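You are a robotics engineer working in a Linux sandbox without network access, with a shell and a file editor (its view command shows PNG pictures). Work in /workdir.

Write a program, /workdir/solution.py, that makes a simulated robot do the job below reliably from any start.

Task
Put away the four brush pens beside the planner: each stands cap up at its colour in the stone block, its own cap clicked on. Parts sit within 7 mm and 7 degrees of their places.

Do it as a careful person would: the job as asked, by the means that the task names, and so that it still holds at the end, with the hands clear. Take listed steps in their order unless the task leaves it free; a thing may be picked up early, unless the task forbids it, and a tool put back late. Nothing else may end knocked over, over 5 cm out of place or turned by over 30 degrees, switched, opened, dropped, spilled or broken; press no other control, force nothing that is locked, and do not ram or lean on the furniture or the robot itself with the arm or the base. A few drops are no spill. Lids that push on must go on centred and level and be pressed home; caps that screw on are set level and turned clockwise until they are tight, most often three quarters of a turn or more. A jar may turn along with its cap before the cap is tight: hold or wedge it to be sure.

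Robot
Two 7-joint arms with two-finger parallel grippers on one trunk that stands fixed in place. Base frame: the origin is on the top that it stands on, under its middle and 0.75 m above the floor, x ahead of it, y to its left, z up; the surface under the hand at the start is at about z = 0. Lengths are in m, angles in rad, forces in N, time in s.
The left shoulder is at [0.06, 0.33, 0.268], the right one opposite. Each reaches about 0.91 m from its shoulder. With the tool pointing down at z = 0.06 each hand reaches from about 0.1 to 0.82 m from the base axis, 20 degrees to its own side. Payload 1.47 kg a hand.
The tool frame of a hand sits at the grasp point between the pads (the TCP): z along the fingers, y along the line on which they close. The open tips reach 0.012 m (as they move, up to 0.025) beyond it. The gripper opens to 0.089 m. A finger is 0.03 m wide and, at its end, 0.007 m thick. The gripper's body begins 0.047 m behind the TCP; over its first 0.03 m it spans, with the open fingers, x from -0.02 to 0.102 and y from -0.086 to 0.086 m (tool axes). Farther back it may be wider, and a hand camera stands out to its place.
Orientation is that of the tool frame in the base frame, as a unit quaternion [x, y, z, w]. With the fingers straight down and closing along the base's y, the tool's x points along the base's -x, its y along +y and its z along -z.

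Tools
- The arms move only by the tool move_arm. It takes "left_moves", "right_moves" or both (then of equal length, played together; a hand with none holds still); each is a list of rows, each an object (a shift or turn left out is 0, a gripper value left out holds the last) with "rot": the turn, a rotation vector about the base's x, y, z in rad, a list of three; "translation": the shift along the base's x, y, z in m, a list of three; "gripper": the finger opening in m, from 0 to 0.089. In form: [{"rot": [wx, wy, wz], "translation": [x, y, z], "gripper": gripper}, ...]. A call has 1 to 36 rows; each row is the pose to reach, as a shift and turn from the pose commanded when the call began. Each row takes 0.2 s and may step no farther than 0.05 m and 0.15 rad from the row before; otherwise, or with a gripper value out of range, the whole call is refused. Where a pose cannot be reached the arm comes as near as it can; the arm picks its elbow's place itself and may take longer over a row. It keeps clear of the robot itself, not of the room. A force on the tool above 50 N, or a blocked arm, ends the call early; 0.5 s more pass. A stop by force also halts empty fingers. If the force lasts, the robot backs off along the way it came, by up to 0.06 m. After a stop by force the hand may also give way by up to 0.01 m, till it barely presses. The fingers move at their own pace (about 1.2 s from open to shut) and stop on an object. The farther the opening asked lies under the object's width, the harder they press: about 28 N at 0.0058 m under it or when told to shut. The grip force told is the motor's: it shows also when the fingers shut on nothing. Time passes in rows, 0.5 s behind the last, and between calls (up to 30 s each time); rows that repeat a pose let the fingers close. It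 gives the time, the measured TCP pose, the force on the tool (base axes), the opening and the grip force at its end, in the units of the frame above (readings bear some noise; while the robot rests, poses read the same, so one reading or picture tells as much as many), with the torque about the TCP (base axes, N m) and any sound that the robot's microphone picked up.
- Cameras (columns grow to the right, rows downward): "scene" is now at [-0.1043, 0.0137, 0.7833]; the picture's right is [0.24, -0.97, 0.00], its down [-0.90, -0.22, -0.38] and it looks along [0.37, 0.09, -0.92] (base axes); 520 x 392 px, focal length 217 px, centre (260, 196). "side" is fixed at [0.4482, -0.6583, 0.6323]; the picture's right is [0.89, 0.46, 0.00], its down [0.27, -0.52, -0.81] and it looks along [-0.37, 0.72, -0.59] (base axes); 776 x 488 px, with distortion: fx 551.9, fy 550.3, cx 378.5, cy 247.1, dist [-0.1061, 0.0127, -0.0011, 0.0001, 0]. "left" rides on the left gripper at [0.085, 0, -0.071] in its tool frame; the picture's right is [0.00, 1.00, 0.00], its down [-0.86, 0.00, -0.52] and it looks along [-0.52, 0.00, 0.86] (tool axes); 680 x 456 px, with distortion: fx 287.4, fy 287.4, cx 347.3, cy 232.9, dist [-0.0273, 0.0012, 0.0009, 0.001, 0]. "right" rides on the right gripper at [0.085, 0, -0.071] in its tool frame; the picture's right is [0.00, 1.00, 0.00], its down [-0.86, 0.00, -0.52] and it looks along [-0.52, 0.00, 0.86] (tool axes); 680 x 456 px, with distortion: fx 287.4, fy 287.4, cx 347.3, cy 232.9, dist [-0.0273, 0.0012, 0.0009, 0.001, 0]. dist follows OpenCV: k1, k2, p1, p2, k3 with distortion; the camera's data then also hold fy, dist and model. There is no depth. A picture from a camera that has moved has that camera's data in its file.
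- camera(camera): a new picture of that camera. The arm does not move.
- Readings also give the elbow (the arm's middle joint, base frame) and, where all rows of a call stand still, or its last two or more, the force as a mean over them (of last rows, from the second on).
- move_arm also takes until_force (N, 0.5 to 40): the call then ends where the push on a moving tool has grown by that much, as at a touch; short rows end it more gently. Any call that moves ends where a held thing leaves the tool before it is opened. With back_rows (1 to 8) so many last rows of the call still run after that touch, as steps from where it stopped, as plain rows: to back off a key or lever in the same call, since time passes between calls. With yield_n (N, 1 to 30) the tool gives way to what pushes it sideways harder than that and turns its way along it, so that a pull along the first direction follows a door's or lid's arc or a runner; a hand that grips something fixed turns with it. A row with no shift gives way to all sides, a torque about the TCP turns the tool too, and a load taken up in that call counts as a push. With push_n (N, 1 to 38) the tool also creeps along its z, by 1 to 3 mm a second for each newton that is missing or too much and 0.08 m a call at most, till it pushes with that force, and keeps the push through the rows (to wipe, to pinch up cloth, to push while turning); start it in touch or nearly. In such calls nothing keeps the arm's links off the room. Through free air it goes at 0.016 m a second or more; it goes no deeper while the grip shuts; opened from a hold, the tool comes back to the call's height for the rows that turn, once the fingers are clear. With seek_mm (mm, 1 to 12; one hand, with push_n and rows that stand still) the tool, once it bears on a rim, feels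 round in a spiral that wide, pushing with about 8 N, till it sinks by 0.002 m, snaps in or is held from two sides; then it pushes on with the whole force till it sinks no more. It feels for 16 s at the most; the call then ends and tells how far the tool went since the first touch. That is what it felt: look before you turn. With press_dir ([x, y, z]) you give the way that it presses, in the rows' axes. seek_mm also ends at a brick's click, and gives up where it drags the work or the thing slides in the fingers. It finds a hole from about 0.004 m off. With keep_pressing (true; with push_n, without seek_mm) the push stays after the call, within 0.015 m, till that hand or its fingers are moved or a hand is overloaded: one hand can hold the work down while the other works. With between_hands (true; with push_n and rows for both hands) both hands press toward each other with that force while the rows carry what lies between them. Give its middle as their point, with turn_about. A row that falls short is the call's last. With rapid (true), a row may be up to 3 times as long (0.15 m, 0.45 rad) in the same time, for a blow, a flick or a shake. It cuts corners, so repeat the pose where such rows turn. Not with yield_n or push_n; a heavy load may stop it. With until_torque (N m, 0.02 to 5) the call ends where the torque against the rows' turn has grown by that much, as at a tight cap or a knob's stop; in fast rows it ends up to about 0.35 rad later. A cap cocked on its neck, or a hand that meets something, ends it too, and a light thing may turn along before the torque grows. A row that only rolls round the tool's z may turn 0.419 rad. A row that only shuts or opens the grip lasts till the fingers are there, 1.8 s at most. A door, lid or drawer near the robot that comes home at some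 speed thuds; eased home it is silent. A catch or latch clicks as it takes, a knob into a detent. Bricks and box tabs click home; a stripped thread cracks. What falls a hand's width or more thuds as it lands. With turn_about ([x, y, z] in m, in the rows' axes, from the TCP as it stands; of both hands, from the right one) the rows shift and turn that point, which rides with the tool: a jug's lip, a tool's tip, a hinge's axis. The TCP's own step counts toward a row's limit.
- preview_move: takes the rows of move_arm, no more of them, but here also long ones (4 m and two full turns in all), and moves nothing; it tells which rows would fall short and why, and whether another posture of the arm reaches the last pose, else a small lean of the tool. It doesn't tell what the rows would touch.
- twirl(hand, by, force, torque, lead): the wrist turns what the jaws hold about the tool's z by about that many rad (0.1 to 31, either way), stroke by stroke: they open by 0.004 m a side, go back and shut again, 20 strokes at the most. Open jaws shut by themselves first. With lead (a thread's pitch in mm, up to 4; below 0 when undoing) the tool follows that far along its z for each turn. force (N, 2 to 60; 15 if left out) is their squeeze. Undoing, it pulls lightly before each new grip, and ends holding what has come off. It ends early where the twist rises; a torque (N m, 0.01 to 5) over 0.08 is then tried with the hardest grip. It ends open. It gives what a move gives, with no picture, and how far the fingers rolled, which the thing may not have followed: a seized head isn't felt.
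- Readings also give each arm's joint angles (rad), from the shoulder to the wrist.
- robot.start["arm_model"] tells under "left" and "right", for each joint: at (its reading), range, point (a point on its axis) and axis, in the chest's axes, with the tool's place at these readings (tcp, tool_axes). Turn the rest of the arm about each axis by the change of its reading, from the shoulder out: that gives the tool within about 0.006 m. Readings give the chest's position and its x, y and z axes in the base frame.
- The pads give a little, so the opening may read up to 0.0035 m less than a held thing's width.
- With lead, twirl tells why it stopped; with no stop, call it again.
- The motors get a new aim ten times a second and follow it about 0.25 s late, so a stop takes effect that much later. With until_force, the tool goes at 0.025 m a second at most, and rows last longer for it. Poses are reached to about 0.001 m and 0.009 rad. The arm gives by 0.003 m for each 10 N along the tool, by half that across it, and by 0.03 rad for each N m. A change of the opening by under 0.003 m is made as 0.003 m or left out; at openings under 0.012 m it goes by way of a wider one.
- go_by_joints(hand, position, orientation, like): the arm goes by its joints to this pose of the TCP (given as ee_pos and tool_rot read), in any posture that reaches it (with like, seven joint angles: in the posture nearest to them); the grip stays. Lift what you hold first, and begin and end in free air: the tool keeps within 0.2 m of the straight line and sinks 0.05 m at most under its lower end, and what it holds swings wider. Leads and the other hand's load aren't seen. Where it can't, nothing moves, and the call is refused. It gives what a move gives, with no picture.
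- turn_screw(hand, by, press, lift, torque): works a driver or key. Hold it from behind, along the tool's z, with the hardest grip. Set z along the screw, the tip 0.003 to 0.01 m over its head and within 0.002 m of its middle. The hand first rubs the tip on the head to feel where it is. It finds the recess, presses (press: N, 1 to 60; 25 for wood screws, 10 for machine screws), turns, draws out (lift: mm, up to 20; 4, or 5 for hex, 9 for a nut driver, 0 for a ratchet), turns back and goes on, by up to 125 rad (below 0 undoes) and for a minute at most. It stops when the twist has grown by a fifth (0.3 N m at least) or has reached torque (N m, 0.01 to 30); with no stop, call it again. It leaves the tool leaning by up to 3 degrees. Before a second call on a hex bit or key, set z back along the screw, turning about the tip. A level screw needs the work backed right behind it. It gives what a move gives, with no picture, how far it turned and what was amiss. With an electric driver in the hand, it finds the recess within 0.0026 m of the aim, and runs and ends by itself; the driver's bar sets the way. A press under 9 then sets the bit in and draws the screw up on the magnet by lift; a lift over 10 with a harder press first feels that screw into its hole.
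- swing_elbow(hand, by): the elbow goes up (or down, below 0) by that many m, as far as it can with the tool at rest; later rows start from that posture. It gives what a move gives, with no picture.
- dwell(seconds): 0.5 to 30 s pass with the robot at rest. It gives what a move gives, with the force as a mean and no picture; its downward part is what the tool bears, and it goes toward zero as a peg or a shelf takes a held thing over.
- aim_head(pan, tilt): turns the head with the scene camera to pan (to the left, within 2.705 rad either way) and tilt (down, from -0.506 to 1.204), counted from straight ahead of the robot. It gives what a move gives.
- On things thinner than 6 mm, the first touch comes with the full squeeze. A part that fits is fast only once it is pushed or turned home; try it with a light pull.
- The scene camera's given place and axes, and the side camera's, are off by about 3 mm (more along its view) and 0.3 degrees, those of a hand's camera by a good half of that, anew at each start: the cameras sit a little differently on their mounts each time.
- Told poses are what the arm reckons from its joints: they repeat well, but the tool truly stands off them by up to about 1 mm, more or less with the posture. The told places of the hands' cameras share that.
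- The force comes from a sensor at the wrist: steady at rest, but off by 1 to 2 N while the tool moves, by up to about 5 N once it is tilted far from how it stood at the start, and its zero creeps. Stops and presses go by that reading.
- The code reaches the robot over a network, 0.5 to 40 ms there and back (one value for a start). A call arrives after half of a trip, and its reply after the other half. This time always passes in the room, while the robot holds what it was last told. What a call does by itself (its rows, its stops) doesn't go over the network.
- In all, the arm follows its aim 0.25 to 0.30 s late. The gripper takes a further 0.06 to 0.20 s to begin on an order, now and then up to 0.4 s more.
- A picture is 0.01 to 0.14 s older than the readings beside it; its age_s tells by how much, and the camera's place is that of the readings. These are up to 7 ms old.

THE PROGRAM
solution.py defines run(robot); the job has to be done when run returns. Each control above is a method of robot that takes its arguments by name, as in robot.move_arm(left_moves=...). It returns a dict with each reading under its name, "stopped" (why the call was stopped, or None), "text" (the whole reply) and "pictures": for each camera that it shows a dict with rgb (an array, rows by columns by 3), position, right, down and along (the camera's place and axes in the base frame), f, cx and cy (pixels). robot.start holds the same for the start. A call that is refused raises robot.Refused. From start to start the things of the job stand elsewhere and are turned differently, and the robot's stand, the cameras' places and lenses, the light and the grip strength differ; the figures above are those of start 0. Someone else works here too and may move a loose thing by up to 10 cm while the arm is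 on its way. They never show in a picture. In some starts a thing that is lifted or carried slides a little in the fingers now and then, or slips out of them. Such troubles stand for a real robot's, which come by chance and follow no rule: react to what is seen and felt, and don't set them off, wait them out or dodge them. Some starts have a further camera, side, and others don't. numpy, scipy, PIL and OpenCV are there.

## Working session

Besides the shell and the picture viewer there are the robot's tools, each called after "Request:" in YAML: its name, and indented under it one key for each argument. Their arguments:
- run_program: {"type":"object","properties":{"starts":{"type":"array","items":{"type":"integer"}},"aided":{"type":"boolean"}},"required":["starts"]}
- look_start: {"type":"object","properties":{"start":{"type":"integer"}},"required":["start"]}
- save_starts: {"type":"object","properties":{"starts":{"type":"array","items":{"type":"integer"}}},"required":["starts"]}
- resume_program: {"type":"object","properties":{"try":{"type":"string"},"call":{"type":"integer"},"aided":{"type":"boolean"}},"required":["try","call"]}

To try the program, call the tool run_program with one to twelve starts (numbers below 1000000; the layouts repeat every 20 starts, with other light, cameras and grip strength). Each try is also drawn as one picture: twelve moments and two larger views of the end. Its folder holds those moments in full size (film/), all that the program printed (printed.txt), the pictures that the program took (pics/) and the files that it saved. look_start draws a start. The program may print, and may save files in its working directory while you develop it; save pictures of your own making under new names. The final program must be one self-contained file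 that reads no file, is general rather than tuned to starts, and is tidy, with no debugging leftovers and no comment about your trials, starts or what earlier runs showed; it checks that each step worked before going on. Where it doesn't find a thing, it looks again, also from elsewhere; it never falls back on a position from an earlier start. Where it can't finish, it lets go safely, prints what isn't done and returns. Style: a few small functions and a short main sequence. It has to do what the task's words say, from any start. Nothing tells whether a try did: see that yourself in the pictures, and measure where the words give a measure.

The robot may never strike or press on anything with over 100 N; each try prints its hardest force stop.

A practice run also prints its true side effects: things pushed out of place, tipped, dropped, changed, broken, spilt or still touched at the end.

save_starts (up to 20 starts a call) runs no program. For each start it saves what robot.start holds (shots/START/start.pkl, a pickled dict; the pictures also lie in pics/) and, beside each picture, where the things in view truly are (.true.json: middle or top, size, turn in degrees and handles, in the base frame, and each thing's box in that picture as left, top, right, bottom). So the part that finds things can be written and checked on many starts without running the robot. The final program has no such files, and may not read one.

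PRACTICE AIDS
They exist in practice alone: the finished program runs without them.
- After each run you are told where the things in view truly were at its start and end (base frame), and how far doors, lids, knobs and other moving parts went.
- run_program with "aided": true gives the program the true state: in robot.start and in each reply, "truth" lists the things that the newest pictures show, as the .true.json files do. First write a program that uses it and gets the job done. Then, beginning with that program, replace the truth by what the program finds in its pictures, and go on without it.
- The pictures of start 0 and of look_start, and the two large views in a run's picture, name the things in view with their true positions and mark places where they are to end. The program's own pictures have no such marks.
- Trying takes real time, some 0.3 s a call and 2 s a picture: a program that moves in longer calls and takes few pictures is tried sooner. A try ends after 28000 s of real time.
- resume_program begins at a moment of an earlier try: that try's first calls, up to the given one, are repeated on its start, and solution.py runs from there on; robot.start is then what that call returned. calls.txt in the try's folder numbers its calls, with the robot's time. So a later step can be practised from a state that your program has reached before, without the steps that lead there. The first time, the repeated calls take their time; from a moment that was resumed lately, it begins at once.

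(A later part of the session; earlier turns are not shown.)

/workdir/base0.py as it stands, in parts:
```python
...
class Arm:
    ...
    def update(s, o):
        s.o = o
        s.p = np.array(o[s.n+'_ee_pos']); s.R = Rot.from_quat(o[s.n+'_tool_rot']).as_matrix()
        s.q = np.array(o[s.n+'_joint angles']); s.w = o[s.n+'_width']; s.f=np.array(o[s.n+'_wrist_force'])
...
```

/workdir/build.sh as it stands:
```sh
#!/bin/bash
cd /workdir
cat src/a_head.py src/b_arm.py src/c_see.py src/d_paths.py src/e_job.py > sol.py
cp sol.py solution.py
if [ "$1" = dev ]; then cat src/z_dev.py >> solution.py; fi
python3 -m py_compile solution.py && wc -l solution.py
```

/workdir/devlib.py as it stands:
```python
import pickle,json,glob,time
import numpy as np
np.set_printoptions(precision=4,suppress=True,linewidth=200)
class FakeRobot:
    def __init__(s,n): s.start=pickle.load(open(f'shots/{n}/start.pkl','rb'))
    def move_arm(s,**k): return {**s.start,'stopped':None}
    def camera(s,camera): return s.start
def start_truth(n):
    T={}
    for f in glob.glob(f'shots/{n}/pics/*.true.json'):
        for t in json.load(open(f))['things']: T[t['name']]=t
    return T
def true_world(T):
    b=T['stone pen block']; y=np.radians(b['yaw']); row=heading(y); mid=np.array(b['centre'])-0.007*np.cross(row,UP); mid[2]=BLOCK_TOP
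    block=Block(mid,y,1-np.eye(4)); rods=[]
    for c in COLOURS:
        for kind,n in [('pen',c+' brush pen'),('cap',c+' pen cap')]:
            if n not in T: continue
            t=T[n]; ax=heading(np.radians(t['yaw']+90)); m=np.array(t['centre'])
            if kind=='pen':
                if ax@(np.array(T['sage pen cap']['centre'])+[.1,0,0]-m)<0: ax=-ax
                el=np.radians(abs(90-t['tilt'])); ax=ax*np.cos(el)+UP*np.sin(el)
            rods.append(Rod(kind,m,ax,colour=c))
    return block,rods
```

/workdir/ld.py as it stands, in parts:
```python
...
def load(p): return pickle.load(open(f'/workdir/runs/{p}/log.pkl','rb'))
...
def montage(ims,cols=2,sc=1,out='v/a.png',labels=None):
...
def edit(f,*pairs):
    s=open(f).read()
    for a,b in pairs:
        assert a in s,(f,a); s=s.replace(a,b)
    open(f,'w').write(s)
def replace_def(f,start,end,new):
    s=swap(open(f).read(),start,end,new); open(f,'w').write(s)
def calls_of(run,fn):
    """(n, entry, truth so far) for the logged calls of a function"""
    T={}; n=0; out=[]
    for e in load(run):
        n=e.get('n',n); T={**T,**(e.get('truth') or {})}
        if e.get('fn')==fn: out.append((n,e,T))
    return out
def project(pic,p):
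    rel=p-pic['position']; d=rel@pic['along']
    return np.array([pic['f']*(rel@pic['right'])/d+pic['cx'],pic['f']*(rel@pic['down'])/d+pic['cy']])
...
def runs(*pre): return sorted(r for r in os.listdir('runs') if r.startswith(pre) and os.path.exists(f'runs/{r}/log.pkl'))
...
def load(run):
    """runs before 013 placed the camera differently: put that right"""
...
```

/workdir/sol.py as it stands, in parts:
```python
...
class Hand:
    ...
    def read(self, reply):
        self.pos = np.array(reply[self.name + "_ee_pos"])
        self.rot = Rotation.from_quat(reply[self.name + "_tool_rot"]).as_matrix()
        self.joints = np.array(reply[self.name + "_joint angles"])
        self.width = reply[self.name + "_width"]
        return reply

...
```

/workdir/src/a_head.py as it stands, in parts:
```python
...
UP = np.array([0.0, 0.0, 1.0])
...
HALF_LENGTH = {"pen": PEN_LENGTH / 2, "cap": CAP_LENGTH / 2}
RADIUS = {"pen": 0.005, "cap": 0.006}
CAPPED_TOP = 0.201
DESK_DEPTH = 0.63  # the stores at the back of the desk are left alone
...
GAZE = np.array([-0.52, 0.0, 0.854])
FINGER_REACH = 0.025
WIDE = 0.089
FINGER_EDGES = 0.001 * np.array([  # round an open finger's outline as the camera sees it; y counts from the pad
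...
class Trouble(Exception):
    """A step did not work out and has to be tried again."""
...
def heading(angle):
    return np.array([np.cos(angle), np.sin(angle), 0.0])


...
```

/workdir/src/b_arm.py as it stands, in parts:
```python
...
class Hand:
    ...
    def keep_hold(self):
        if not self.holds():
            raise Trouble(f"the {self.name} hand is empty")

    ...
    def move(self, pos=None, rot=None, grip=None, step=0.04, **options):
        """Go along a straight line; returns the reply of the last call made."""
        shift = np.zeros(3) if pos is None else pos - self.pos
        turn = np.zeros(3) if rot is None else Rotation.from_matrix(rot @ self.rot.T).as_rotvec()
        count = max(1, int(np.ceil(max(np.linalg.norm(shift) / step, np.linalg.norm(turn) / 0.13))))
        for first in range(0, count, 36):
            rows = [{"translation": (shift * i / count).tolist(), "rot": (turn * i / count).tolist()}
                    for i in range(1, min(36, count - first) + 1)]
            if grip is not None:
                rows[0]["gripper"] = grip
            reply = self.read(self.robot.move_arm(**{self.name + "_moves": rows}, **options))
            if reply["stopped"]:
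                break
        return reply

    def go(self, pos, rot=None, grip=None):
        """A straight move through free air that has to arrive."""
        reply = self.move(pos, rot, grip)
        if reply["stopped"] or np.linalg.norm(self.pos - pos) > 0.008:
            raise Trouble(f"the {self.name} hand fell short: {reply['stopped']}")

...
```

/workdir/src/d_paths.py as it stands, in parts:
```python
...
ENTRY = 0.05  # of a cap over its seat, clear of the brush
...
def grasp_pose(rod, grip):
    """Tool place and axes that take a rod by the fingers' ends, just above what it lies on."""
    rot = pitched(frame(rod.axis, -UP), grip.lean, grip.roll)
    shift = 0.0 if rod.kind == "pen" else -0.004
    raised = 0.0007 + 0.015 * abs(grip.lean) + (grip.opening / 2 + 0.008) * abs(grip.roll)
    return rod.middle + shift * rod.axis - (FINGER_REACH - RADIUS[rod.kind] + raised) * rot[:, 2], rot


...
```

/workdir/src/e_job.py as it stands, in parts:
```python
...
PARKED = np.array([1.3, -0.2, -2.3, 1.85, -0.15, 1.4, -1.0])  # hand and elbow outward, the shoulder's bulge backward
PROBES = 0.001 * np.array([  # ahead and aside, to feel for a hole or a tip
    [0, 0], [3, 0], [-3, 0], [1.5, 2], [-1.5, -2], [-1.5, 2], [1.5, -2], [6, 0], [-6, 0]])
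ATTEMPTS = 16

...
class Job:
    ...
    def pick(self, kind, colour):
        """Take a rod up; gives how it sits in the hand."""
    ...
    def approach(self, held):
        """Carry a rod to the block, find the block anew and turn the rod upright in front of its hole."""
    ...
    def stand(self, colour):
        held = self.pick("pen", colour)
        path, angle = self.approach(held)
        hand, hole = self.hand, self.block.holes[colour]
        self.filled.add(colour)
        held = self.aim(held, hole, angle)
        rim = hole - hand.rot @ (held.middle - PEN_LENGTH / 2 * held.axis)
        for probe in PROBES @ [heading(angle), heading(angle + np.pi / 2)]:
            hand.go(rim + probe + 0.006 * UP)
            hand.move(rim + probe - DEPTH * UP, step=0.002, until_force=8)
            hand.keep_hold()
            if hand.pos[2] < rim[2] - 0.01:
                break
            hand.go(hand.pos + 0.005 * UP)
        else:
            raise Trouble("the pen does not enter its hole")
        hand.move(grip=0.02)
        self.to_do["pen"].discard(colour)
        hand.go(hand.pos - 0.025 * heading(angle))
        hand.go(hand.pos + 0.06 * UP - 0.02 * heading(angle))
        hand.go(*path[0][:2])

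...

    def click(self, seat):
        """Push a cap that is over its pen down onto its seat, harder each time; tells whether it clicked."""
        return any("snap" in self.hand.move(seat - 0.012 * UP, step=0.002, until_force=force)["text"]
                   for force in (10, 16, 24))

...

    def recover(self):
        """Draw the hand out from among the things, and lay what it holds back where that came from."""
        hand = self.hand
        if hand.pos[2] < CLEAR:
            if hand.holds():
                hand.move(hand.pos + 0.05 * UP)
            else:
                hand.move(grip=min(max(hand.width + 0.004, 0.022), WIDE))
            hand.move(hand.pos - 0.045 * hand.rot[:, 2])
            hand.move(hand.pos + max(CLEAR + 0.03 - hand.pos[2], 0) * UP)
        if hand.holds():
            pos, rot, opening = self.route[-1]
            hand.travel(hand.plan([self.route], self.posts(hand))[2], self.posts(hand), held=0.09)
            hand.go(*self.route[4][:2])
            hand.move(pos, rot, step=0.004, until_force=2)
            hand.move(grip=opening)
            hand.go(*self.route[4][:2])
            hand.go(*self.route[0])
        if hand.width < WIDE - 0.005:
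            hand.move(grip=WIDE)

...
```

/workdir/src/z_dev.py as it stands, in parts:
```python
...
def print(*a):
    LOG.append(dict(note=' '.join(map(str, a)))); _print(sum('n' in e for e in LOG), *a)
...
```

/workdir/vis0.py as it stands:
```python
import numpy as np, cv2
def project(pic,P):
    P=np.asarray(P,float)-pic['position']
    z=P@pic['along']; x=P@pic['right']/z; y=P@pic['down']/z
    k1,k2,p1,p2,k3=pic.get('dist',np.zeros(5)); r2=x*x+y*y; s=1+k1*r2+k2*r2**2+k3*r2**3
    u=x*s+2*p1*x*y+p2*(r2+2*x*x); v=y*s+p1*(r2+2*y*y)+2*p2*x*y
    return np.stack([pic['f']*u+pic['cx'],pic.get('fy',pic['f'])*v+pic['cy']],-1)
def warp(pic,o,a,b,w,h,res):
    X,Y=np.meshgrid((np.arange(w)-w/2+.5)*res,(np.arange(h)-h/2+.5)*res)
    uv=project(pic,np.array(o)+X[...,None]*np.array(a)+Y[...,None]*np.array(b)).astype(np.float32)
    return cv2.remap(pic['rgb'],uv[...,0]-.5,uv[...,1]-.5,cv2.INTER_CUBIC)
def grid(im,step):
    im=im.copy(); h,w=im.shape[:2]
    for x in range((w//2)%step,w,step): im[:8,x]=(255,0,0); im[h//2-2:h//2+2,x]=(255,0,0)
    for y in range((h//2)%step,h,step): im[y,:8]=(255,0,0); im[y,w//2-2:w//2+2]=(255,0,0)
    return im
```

Request:
resume_program:
  try: "014_start33"
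  call: 102
  aided: true

```text
start 33: the program ran to its end; ended at 211 s after 54 calls; force stops 0; side effects: pen sage/cap is still touched; picture: runs/015_start33/film.png
truly, at the start (base frame, m): stone pen block middle [0.162, -0.072, 0.028], turned -74.0 degrees; ochre brush pen middle [0.237, 0.274, 0.005], turned -93.0 degrees; sand brush pen middle [0.274, 0.31, 0.005], turned -114.0 degrees; sage brush pen middle [0.378, -0.072, 0.017], turned 16.0 degrees; rose brush pen middle [0.317, -0.167, 0.005], turned 154.0 degrees; ochre pen cap middle [0.156, 0.145, 0.006], turned -90.0 degrees; sand pen cap middle [0.201, -0.285, 0.006], turned -90.0 degrees; sage pen cap middle [0.272, 0.075, 0.017], turned 154.0 degrees; rose pen cap middle [0.156, 0.22, 0.006], turned -90.0 degrees; blush highlighter cap middle [0.619, -0.213, 0.122], turned 0.0 degrees; sepia fineliner cap middle [0.619, -0.187, 0.122], turned 0.0 degrees; black fineliner cap middle [0.619, -0.161, 0.122], turned 0.0 degrees; left calendar page middle [0.326, 0.145, 0.012], its own corners [[0.207, 0.169, 0.014], [0.257, 0.041, 0.009], [0.447, 0.12, 0.009], [0.393, 0.246, 0.014]], 100% lying open; planner cover middle [0.325, 0.147, 0.007], turned to 177.9 degrees (shut 0.0, open 180.0); binder clip lever middle [0.297, 0.209, 0.015], turned to 32.3 degrees (shut 0.0, open 67.0); olive highlighter cap middle [0.379, 0.305, 0.006], turned 67.0 degrees
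truly, at the end (base frame, m): stone pen block middle [0.162, -0.072, 0.028], turned -74.0 degrees; ochre brush pen middle [0.237, 0.274, 0.005], turned -93.0 degrees; sand brush pen middle [0.274, 0.31, 0.005], turned -114.0 degrees; sage brush pen middle [0.175, -0.092, 0.102], turned 109.0 degrees; rose brush pen middle [0.317, -0.167, 0.005], turned 154.0 degrees; ochre pen cap middle [0.156, 0.145, 0.006], turned -90.0 degrees; sand pen cap middle [0.201, -0.285, 0.006], turned -90.0 degrees; sage pen cap middle [0.176, -0.091, 0.208], turned -80.0 degrees; rose pen cap middle [0.156, 0.22, 0.006], turned -90.0 degrees; print key middle [0.266, -0.582, 0.039], slid to -0.0 (shut 0.0, open 0.002); bookmark ribbon middle [0.224, 0.035, 0.002], its own corners [[0.256, 0.042, 0.006], [0.253, 0.05, 0.006], [0.191, 0.028, 0.0], [0.194, 0.02, 0.0]], 100% lying open; cassette flap middle [0.34, -0.56, 0.035], turned to -0.0 degrees (shut 0.0, open 110.0); label printer middle [0.31, -0.56, 0.018], turned -90.0 degrees; label printer's power key middle [0.266, -0.534, 0.039], slid to -0.0 (shut 0.0, open 0.002); right calendar page middle [0.379, 0.016, 0.013], its own corners [[0.257, 0.041, 0.009], [0.312, -0.086, 0.014], [0.498, -0.009, 0.014], [0.447, 0.119, 0.009]], 100% lying open; planner middle [0.382, 0.012, 0.007], turned -68.0 degrees
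truly, parts that move: planner cover turns from 0 (shut) to 180 (open) degrees: 177.9 at the start, 177.9 to 177.9 on the way, 177.9 at the end; binder clip lever turns from 0 (shut) to 67 (open) degrees: 32.3 at the start, 32.2 to 33.3 on the way, 32.4 at the end; print key slides from 0 (shut) to 2 (open) mm: -0 at the start, -0 to -0 on the way, -0 at the end; cassette flap turns from 0 (shut) to 110 (open) degrees: -0 at the start, -0 to -0 on the way, -0 at the end; label printer's power key slides from 0 (shut) to 2 (open) mm: -0 at the start, -0 to -0 on the way, -0 at the end; binder clip lever turns from 0 (shut) to 68 (open) degrees: 31.4 at the start, 31.4 to 31.4 on the way, 31.4 at the end; punch plunger slides from 0 (shut) to 7 (open) mm: -0 at the start, -0 to -0 on the way, -0 at the end; ink pad lid turns from 0 (shut) to 175 (open) degrees: -0 at the start, -0 to -0 on the way, -0 at the end
cmd  0.50  0 | top   0.2  -0.0 | end   0.5   0.3 mouth   0.5   0.3 z 208.1 STOP [0.2, 0.8, 1.0] [0.174, -0.093, 0.101] 0
cmd -0.25  0 | top   0.6   0.1 | end  -0.1  -0.8 mouth  -0.1  -0.8 z 208.3 STOP [0.2, 0.7, 0.7] [0.175, -0.092, 0.101] 0
cmd -1.00  0 | top  -0.8   0.6 | end  -0.6   0.6 mouth  -0.6   0.7 z 208.3 STOP [0.0, 0.7, 1.0] [0.175, -0.093, 0.101] 0
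cmd -1.75  0 | top  -2.0  -0.0 | end  -1.9  -0.2 mouth  -1.9  -0.2 z 202.7 pass [0.1, 0.6, 0.3] [0.175, -0.092, 0.102] 0
cmd -2.50  0 | top  -2.0  -0.0 | end  -2.5  -0.6 mouth  -2.5  -0.6 z 202.4 pass [0.3, 0.8, 0.1] [0.175, -0.092, 0.102] 0
cmd -3.25  0 | top  -3.5   0.1 | end  -3.5  -0.0 mouth  -3.4   0.0 z 202.3 pass [0.0, 0.8, 0.1] [0.175, -0.092, 0.102] 0
cmd  0.50  1 | top   0.6   0.2 | end   0.8   0.3 mouth   0.8   0.3 z 208.3 STOP [0.1, 0.6, 0.7] [0.174, -0.092, 0.101] 0
cmd -0.25  1 | top  -0.5   1.7 | end  -0.1   1.7 mouth  -0.1   1.8 z 208.2 STOP [0.0, 0.6, 1.0] [0.175, -0.093, 0.101] 0
cmd -1.00  1 | top  -2.3   0.5 | end  -1.7   0.9 mouth  -1.7   0.9 z 203.0 pass [-0.1, 0.8, -0.1] [0.175, -0.092, 0.102] 0
cmd -1.75  1 | top  -2.3   0.4 | end  -2.2   0.2 mouth  -2.2   0.2 z 203.1 pass [0.2, 0.6, 0.1] [0.175, -0.092, 0.102] 0
cmd -2.50  1 | top  -3.6   0.7 | end  -3.4   0.3 mouth  -3.4   0.3 z 202.5 pass [0.1, 0.7, 0.0] [0.175, -0.092, 0.102] 0
cmd -3.25  1 | top  -3.4   0.3 | end  -3.7   1.3 mouth  -3.7   1.3 z 203.1 pass [0.2, 0.9, 0.1] [0.175, -0.092, 0.102] 0
cmd  0.50 -1 | top   0.5  -1.6 | end   0.4  -1.4 mouth   0.4  -1.3 z 208.1 STOP [0.1, 0.8, 1.0] [0.175, -0.092, 0.101] 0
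cmd -0.25 -1 | top  -0.7  -1.4 | end  -0.5  -1.2 mouth  -0.5  -1.2 z 208.3 STOP [0.2, 0.6, 0.9] [0.175, -0.092, 0.101] 0
cmd -1.00 -1 | top  -0.6  -1.2 | end  -1.5  -0.9 mouth  -1.5  -0.9 z 202.8 pass [0.1, 0.6, 0.1] [0.175, -0.092, 0.102] 0
cmd -1.75 -1 | top  -1.4  -0.9 | end  -1.5  -0.9 mouth  -1.5  -0.9 z 202.3 pass [0.1, 0.7, 0.1] [0.175, -0.092, 0.102] 0
cmd -2.50 -1 | top  -2.5  -0.6 | end  -2.6  -0.4 mouth  -2.6  -0.3 z 202.5 pass [0.0, 0.8, -0.1] [0.175, -0.092, 0.102] 0
cmd -3.25 -1 | top  -2.4  -0.6 | end  -3.1  -0.1 mouth  -3.1  -0.1 z 202.7 pass [0.0, 0.6, 0.0] [0.175, -0.092, 0.102] 0
```

```bash
cd /workdir && cat > t.py <<'E'
exec(open('ld.py').read())
np.set_printoptions(precision=2,suppress=True,linewidth=200)
rows=[]; creep=[]
for run in runs('013','014'):
    T={}; L=load(run); cams=[]; last={}; first=True
    for i,e in enumerate(L):
        T.update(e.get('truth') or {})
        if e.get('call') in('move_arm','go_by_joints') and 'reply' in e: last=e['reply']
        if e.get('call')=='camera':
            h=e['hand']; cams.append(e)
            if 'lean' in e['stack'] and h+'_ee_pos' in e['reply']: creep.append((np.array(e['reply'][h+'_ee_pos'])-last[h+'_ee_pos'])*1e3)
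        if e.get('fn')=='in_tool' and 'pick' in str([x.get('stack') for x in L[i-1:i]]): held=e['result']; first=True; k=0
        if e.get('fn')=='stereo_line' and abs(e['result'][0][2]-NECK)<1e-3:
            st=e['result'][0]; h=cams[-1]['hand']; p=np.array(last[h+'_ee_pos']); rot=Rotation.from_quat(last[h+'_tool_rot']).as_matrix()
            blk,_=true_world(T); c=min(COLOURS,key=lambda c:np.linalg.norm((np.array(T[c+' brush pen']['centre'])-st)[:2]) if c+' brush pen' in T else 9)
            pc=np.array(T[c+' brush pen']['centre']); cap=(np.array(T[c+' pen cap']['centre'])-p)@rot
            ages=[x['reply']['pictures'][h].get('age_s',np.nan) for x in cams[-2:]]
            rows.append((run,h,first,T[c+' brush pen']['tilt'],*(1e3*(st-pc)@rot[:,[2,1]]),1e3*(cap-held['middle'])[2],1e3*held['middle'][2],1e3*cap[2],last[h+'_width']*1e3,*ages)); first=False
print('creep',np.abs(creep).mean(0) if creep else list(cams[-1]['reply']), list(cams[-1]['reply']['pictures'][h]))
for h in('left','right'):
    A=np.array([r[3:] for r in rows if r[1]==h and r[2] and r[9]>13]); print(h,len(A),'tilt, neck-centre z,y, cap true-belief, belief, true, w, ages'); print(A.mean(0),'\n',A.std(0))
A=np.array([r[3:] for r in rows if r[3]==0]); print(len(A),A.mean(0),A.std(0)); print('corr with ages',np.corrcoef(A[:,[1,7,8]].T)[0])
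for run in runs('013','014'):
    print(run[4:],[(r[1][0],r[3],round(r[4],1),round(r[6],1)) for r in [[float(x) if isinstance(x,np.floating) else x for x in r] for r in rows] if r[0]==run and r[2] and r[9]>13])
E
python3 t.py
```

```text
creep ['stopped', 'text', 'taken', 'pictures'] ['position', 'right', 'down', 'along', 'f', 'cx', 'cy', 'fy', 'dist', 'model', 'age_s', 'rgb']
left 21 tilt, neck-centre z,y, cap true-belief, belief, true, w, ages
[ 0.19 -0.01 -0.09  0.99 19.2  20.18 13.22  0.05  0.05] 
 [0.39 0.74 0.63 0.65 0.22 0.57 0.07 0.03 0.03]
right 19 tilt, neck-centre z,y, cap true-belief, belief, true, w, ages
[ 0.26  0.4  -0.3   0.43 19.26 19.7  13.23  0.05  0.06] 
 [0.71 1.12 0.6  0.33 0.27 0.44 0.07 0.03 0.03]
81 [ 0.    0.43 -0.21  0.33 19.24 19.56 13.04  0.06  0.07] [0.   1.62 0.44 1.46 0.64 1.51 0.49 0.04 0.03]
corr with ages [1.   0.24 0.3 ]
start10 [('l', 0, -0.2, 1.1), ('l', 0, -0.4, 1.9), ('r', 1, 0.2, 0.4), ('r', 0, 1.9, 1.0)]
start6 [('l', 0, -1.0, 0.0), ('r', 0, 0.3, 0.1), ('l', 1, -1.6, 0.8), ('r', 0, 1.4, 0.5)]
start7 [('l', 1, -0.4, 0.2), ('r', 0, 0.5, 0.6), ('r', 0, -0.0, 0.7)]
start8 [('l', 0, 0.3, -0.3), ('l', 0, 0.2, 1.1)]
start31 [('l', 0, -0.2, 1.7)]
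start32 [('l', 0, -0.0, 0.6), ('r', 0, 1.1, 0.1), ('r', 0, 0.1, 0.4)]
start33 [('l', 0, 1.2, 1.3), ('l', 0, 1.0, 1.1), ('l', 0, 0.6, 1.0), ('r', 0, 0.2, -0.1), ('r', 0, -0.0, 0.4)]
start34 [('r', 0, 0.2, 0.7)]
start35 [('l', 0, 0.2, 0.3), ('r', 0, -0.6, -0.1), ('r', 0, 1.7, 0.2), ('r', 3, 3.9, 0.4), ('l', 0, -0.2, 1.5)]
start37 [('l', 0, -1.0, 1.3), ('l', 0, 0.5, 0.9), ('r', 0, -0.6, 0.9), ('l', 0, -1.4, 2.3), ('r', 0, -0.7, 0.8)]
start38 [('l', 0, 0.5, 0.8), ('r', 1, -0.7, 0.4), ('l', 1, 0.5, 1.6), ('r', 0, -0.7, 0.1)]
start39 [('l', 1, 0.6, 0.0), ('l', 0, 0.6, 1.5), ('r', 0, -0.4, 0.7)]
```

```bash
cd /workdir && python3 show.py 014_start35 474 503 | cut -c1-170; cat > t.py <<'E'
exec(open('ld.py').read())
ims=[];lab=[]
for n,e,T in calls_of('014_start35','find_rods'):
    if 479<n<503:
        pic=e['args'][0]; u,v=project(pic,np.array([.273,-.064,.024])).astype(int)
        im=np.pad(pic['rgb'],((200,200),(200,200),(0,0)))
        if -100<u<780 and -100<v<556: ims.append(im[v+160:v+240,u+160:u+240]); lab.append(n)
montage(ims,cols=5,sc=2.5,labels=lab)
print([e['truth']['sage pen cap'] for e in load('014_start35') if e.get('truth') and 'sage pen cap' in e['truth']][-1])
E
python3 t.py
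```

```text
474 mo l ['cap'] 208.6 -76.0 230.5 w 13.3 F -1.0 1.3 0.8   [sac tool 5.5 0.3 21.0 tilt 0]
475 mo l ['cap'] 238.6 -69.6 232.1 w 13.3 F -0.9 1.2 0.8   [sac tool 5.1 -0.3 20.9 tilt 0]
NOTE Trying again: the cap does not go onto its pen.
476 mo l ['recover'] 238.2 -69.9 282.0 w 13.3 F -1.0 1.3 0.9   [sac tool 5.0 0.5 20.6 tilt 0]
477 mo l ['recover'] 282.8 -61.8 282.2 w 11.2 F -1.1 1.2 0.9  
478 mo l ['recover'] 282.9 -62.0 288.3 w 0.0 F -1.1 1.2 1.1 STOP 1 (left hand): the held thing left the tool;   heard: thud
479 mo l ['recover'] 282.8 -61.9 287.9 w 88.4 F -1.2 1.2 1.0  
480 go l ['travel'] 340.5 29.8 336.6 w 88.4 F -0.8 1.3 0.6  
481 pic l ['overlook']
   block err 1.4 0.4 0.0
   rods [('cap', '108 -72')]
482 go l ['travel'] 275.2 727.0 224.6 w 88.4 F -0.9 1.1 0.4  
483 go r ['travel'] 460.8 -180.1 336.6 w 21.9 F 0.5 -0.2 -0.1  
484 pic r ['overlook']
   block err -0.1 -0.0 0.0
   rods []
485 go r ['travel'] 276.2 -727.3 224.6 w 21.9 F 0.1 -0.2 -0.1  
486 go l ['travel'] 461.0 180.0 337.2 w 88.4 F -0.9 1.3 0.6  
487 pic l ['overlook']
   block err 1.3 0.2 0.0
   rods []
488 go l ['travel'] 276.2 727.2 223.9 w 88.4 F -0.7 1.1 0.7  
489 go r ['travel'] 340.4 -299.6 337.1 w 21.9 F 0.5 -0.3 -0.2  
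490 pic r ['overlook']
   block err -0.0 0.0 0.0
   rods []
491 go r ['travel'] 276.2 -727.5 224.2 w 21.9 F 0.2 -0.3 -0.7  
492 go l ['travel'] 340.6 299.8 337.2 w 88.4 F -0.8 1.4 0.7  
493 pic l ['overlook']
   block err 0.8 0.2 0.0
   rods []
494 go l ['travel'] 275.9 727.1 224.8 w 88.4 F -0.7 1.6 0.5  
495 go r ['travel'] 491.1 -420.2 336.7 w 21.9 F 0.3 0.0 -0.2  
496 pic r ['overlook']
   block err -0.7 0.2 0.0
   rods []
497 go r ['travel'] 276.1 -727.3 224.3 w 21.9 F -0.1 -0.1 -0.4  
498 go l ['travel'] 490.8 419.7 337.0 w 88.4 F -0.8 1.4 0.9  
499 pic l ['overlook']
   block None
   rods []
500 go l ['travel'] 276.0 727.4 224.3 w 88.4 F -0.6 1.2 0.8  
501 go r ['travel'] 260.9 -99.7 336.3 w 21.9 F 0.4 -0.3 -0.1  
502 pic r ['overlook']
   block err 0.8 -0.2 0.0
   rods []
NOTE Trying again: the sage cap is not to be seen.
503 mo r ['recover'] 261.2 -99.8 336.2 w 88.4 F 0.3 -0.3 -0.2  
{'name': 'sage pen cap', 'centre': [0.273, -0.064, 0.024], 'size': [0.014, 0.012, 0.048], 'yaw': -45.0, 'tilt': 0, 'foot_top_z': [0.0, 0.048]}
```

View /workdir/v/a.png

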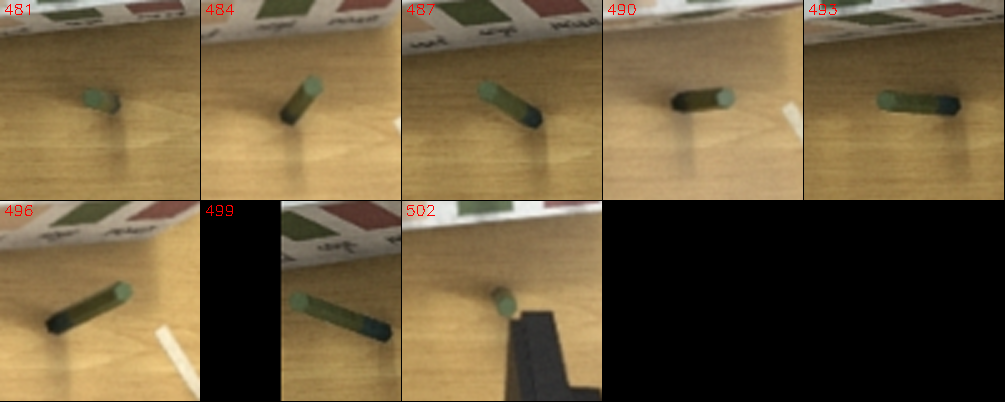

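```bash
cd /workdir && grep -n "RADIUS\|FINGER_REACH" src/*.py *.py | grep -v "^sol" | cut -c1-140; cat > t.py <<'E'
exec(open('ld.py').read())
edit('src/a_head.py',('RADIUS = {"pen": 0.005, "cap": 0.006}\n','CAP_CORNERS = 0.0132  # the six-sided cap\'s width, gripped as it lies\n'),
("FINGER_REACH = 0.025\n","GRIP_DEPTH = 0.02  # of a rod's axis, taken with the fingers' ends down on the desk\n"))
edit('src/d_paths.py',("(FINGER_REACH - RADIUS[rod.kind] + raised)","(GRIP_DEPTH + raised)"))
edit('src/b_arm.py',
("""        for first in range(0, count, 36):
            rows = [{"translation": (shift * i / count).tolist(), "rot": (turn * i / count).tolist()}
                    for i in range(1, min(36, count - first) + 1)]
            if grip is not None:
                rows[0]["gripper"] = grip
            reply = self.read(self.robot.move_arm(**{self.name + "_moves": rows}, **options))
""","""        for first in range(0, count, 35):
            rows = [{"translation": (shift * i / count).tolist(), "rot": (turn * i / count).tolist()}
                    for i in range(1, min(35, count - first) + 1)]
            if grip is not None:
                rows[0]["gripper"] = grip
            reply = self.read(self.robot.move_arm(**{self.name + "_moves": rows + rows[-1:]}, **options))
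"""),('"""Go along a straight line; returns the reply of the last call made."""','"""Go along a straight line and settle; returns the reply of the last call made."""'))
replace_def('src/e_job.py','PROBES = 0.001','ATTEMPTS','''PROBES = 0.001 * np.array([  # ahead and aside, to feel for a pen's tip or, more widely, for a hole
    [0, 0], [-2, 0], [2, 0], [-1, 1.6], [1, -1.6], [1, 1.6], [-1, -1.6], [-4, 0], [4, 0], [-3, -1.6], [3, 1.6]])
''')
edit('src/e_job.py',("for probe in PROBES @ [heading(angle), heading(angle + np.pi / 2)]:\n            hand.go(rim","for probe in 1.5 * PROBES @ [heading(angle), heading(angle + np.pi / 2)]:\n            hand.go(rim"))
replace_def('src/e_job.py','    def click(self','    def recover','''    def slip_on(self, seat, lean, angle):
        """Lower the held cap over a pen's brush, a little elsewhere each time that it catches; tells if it went on."""
        hand, entry = self.hand, seat + 1.2 * lean + ENTRY * UP
        hand.go(entry - 0.03 * heading(angle))
        for probe in PROBES @ [heading(angle), heading(angle + np.pi / 2)]:
            hand.keep_hold()
            spot = entry + probe + 2 * (CAP_CORNERS - hand.width) * heading(angle)  # it rolls inward onto its flats
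            hand.go(spot)
            if not hand.move(spot - 0.034 * UP, step=0.002, until_force=2.5)["stopped"]:
                return True
            hand.keep_hold()
            hand.go(np.array([*hand.pos[:2], entry[2]]))
        hand.go(entry - 0.03 * heading(angle))
        return False

    def cap(self, colour):
        path, angle = self.approach(self.pick("cap", colour))
        hand, seat = self.hand, path[-1][0]
        for _ in range(2):
            lean = self.lean(path, colour)
            if self.slip_on(seat, lean, angle):
                break
        else:
            raise Trouble("the cap does not go onto its pen")
        beyond = np.array([*(hand.pos - 0.6 * lean)[:2], seat[2] - 0.012])
        if not any("snap" in hand.move(beyond, step=0.002, until_force=force)["text"] for force in (10, 16, 24)):
            raise Trouble("the cap does not click")
        hand.move(grip=0.022)
        self.to_do["cap"].discard(colour)
        hand.go(hand.pos - 0.04 * heading(angle))
        hand.go(*path[0][:2])

''')
E
python3 t.py; python3 show.py 014_start33 166 178 | cut -c1-160
```

```text
src/a_head.py:19:RADIUS = {"pen": 0.005, "cap": 0.006}
src/a_head.py:26:FINGER_REACH = 0.025
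src/d_paths.py:41:    return rod.middle + shift * rod.axis - (FINGER_REACH - RADIUS[rod.kind] + raised) * rot[:, 2], rot
166 mo l ['cap'] 186.1 -90.6 197.2 w 13.3 F 0.1 0.6 0.1   [sac tool 5.1 -0.1 20.4 tilt 0]
167 mo l ['click'] 185.8 -90.8 182.2 w 13.3 F -0.2 0.8 1.7 STOP 12 (left hand): the force on the tool changed  [sac tool 5.3 -0.5 21.0 tilt 1]
168 mo l ['click'] 186.1 -89.9 181.4 w 13.3 F 0.0 0.8 1.0 STOP 6 (left hand): the force on the tool changed   [sac tool 4.5 0.5 20.5 tilt 0]
169 mo l ['click'] 186.0 -91.8 177.8 w 13.3 F -1.6 1.1 20.6   [sac tool 2.0 -0.2 20.2 tilt 5]
170 mo l ['cap'] 187.0 -89.1 223.1 w 13.3 F 0.1 0.8 -0.5   [sac tool 2.1 0.2 21.4 tilt 6]
NOTE Trying again: the left hand fell short: None.
171 mo l ['recover'] 187.4 -89.7 272.6 w 13.3 F 0.1 0.3 -0.2   [sac tool 1.6 -0.3 20.7 tilt 6]
172 mo l ['recover'] 232.0 -81.6 272.8 w 13.3 F 0.0 0.7 -0.1   [sac tool 1.8 -0.1 20.3 tilt 6]
173 mo l ['recover'] 231.3 -81.5 299.6 w 13.3 F 0.5 0.6 -0.1   [sac tool 1.6 -0.0 20.6 tilt 6]
174 go l ['travel'] 274.9 -46.6 430.6 w 13.3 F 0.0 0.2 0.1   [sac tool 2.3 0.6 20.9 tilt 96]
175 go l ['travel'] 316.3 47.7 280.1 w 13.3 F 0.0 0.4 -0.1   [sac tool 2.2 0.5 21.1 tilt 95]
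176 mo l ['recover'] 274.5 78.5 121.8 w 13.3 F -0.2 0.6 0.0   [sac tool 1.9 0.6 20.8 tilt 96]
177 mo l ['recover'] 273.8 79.5 40.2 w 13.3 F -0.4 0.4 0.9 STOP 21 (left hand): the force on the tool changed  [sac tool 1.7 0.1 20.2 tilt 95]
178 mo l ['recover'] 273.8 79.5 40.1 w 27.3 F -0.5 0.4 0.2   [sac tool 2.6 -0.3 23.1 tilt 90]
```

```bash
cd /workdir && ./build.sh dev
```

```text
1049 solution.py
```

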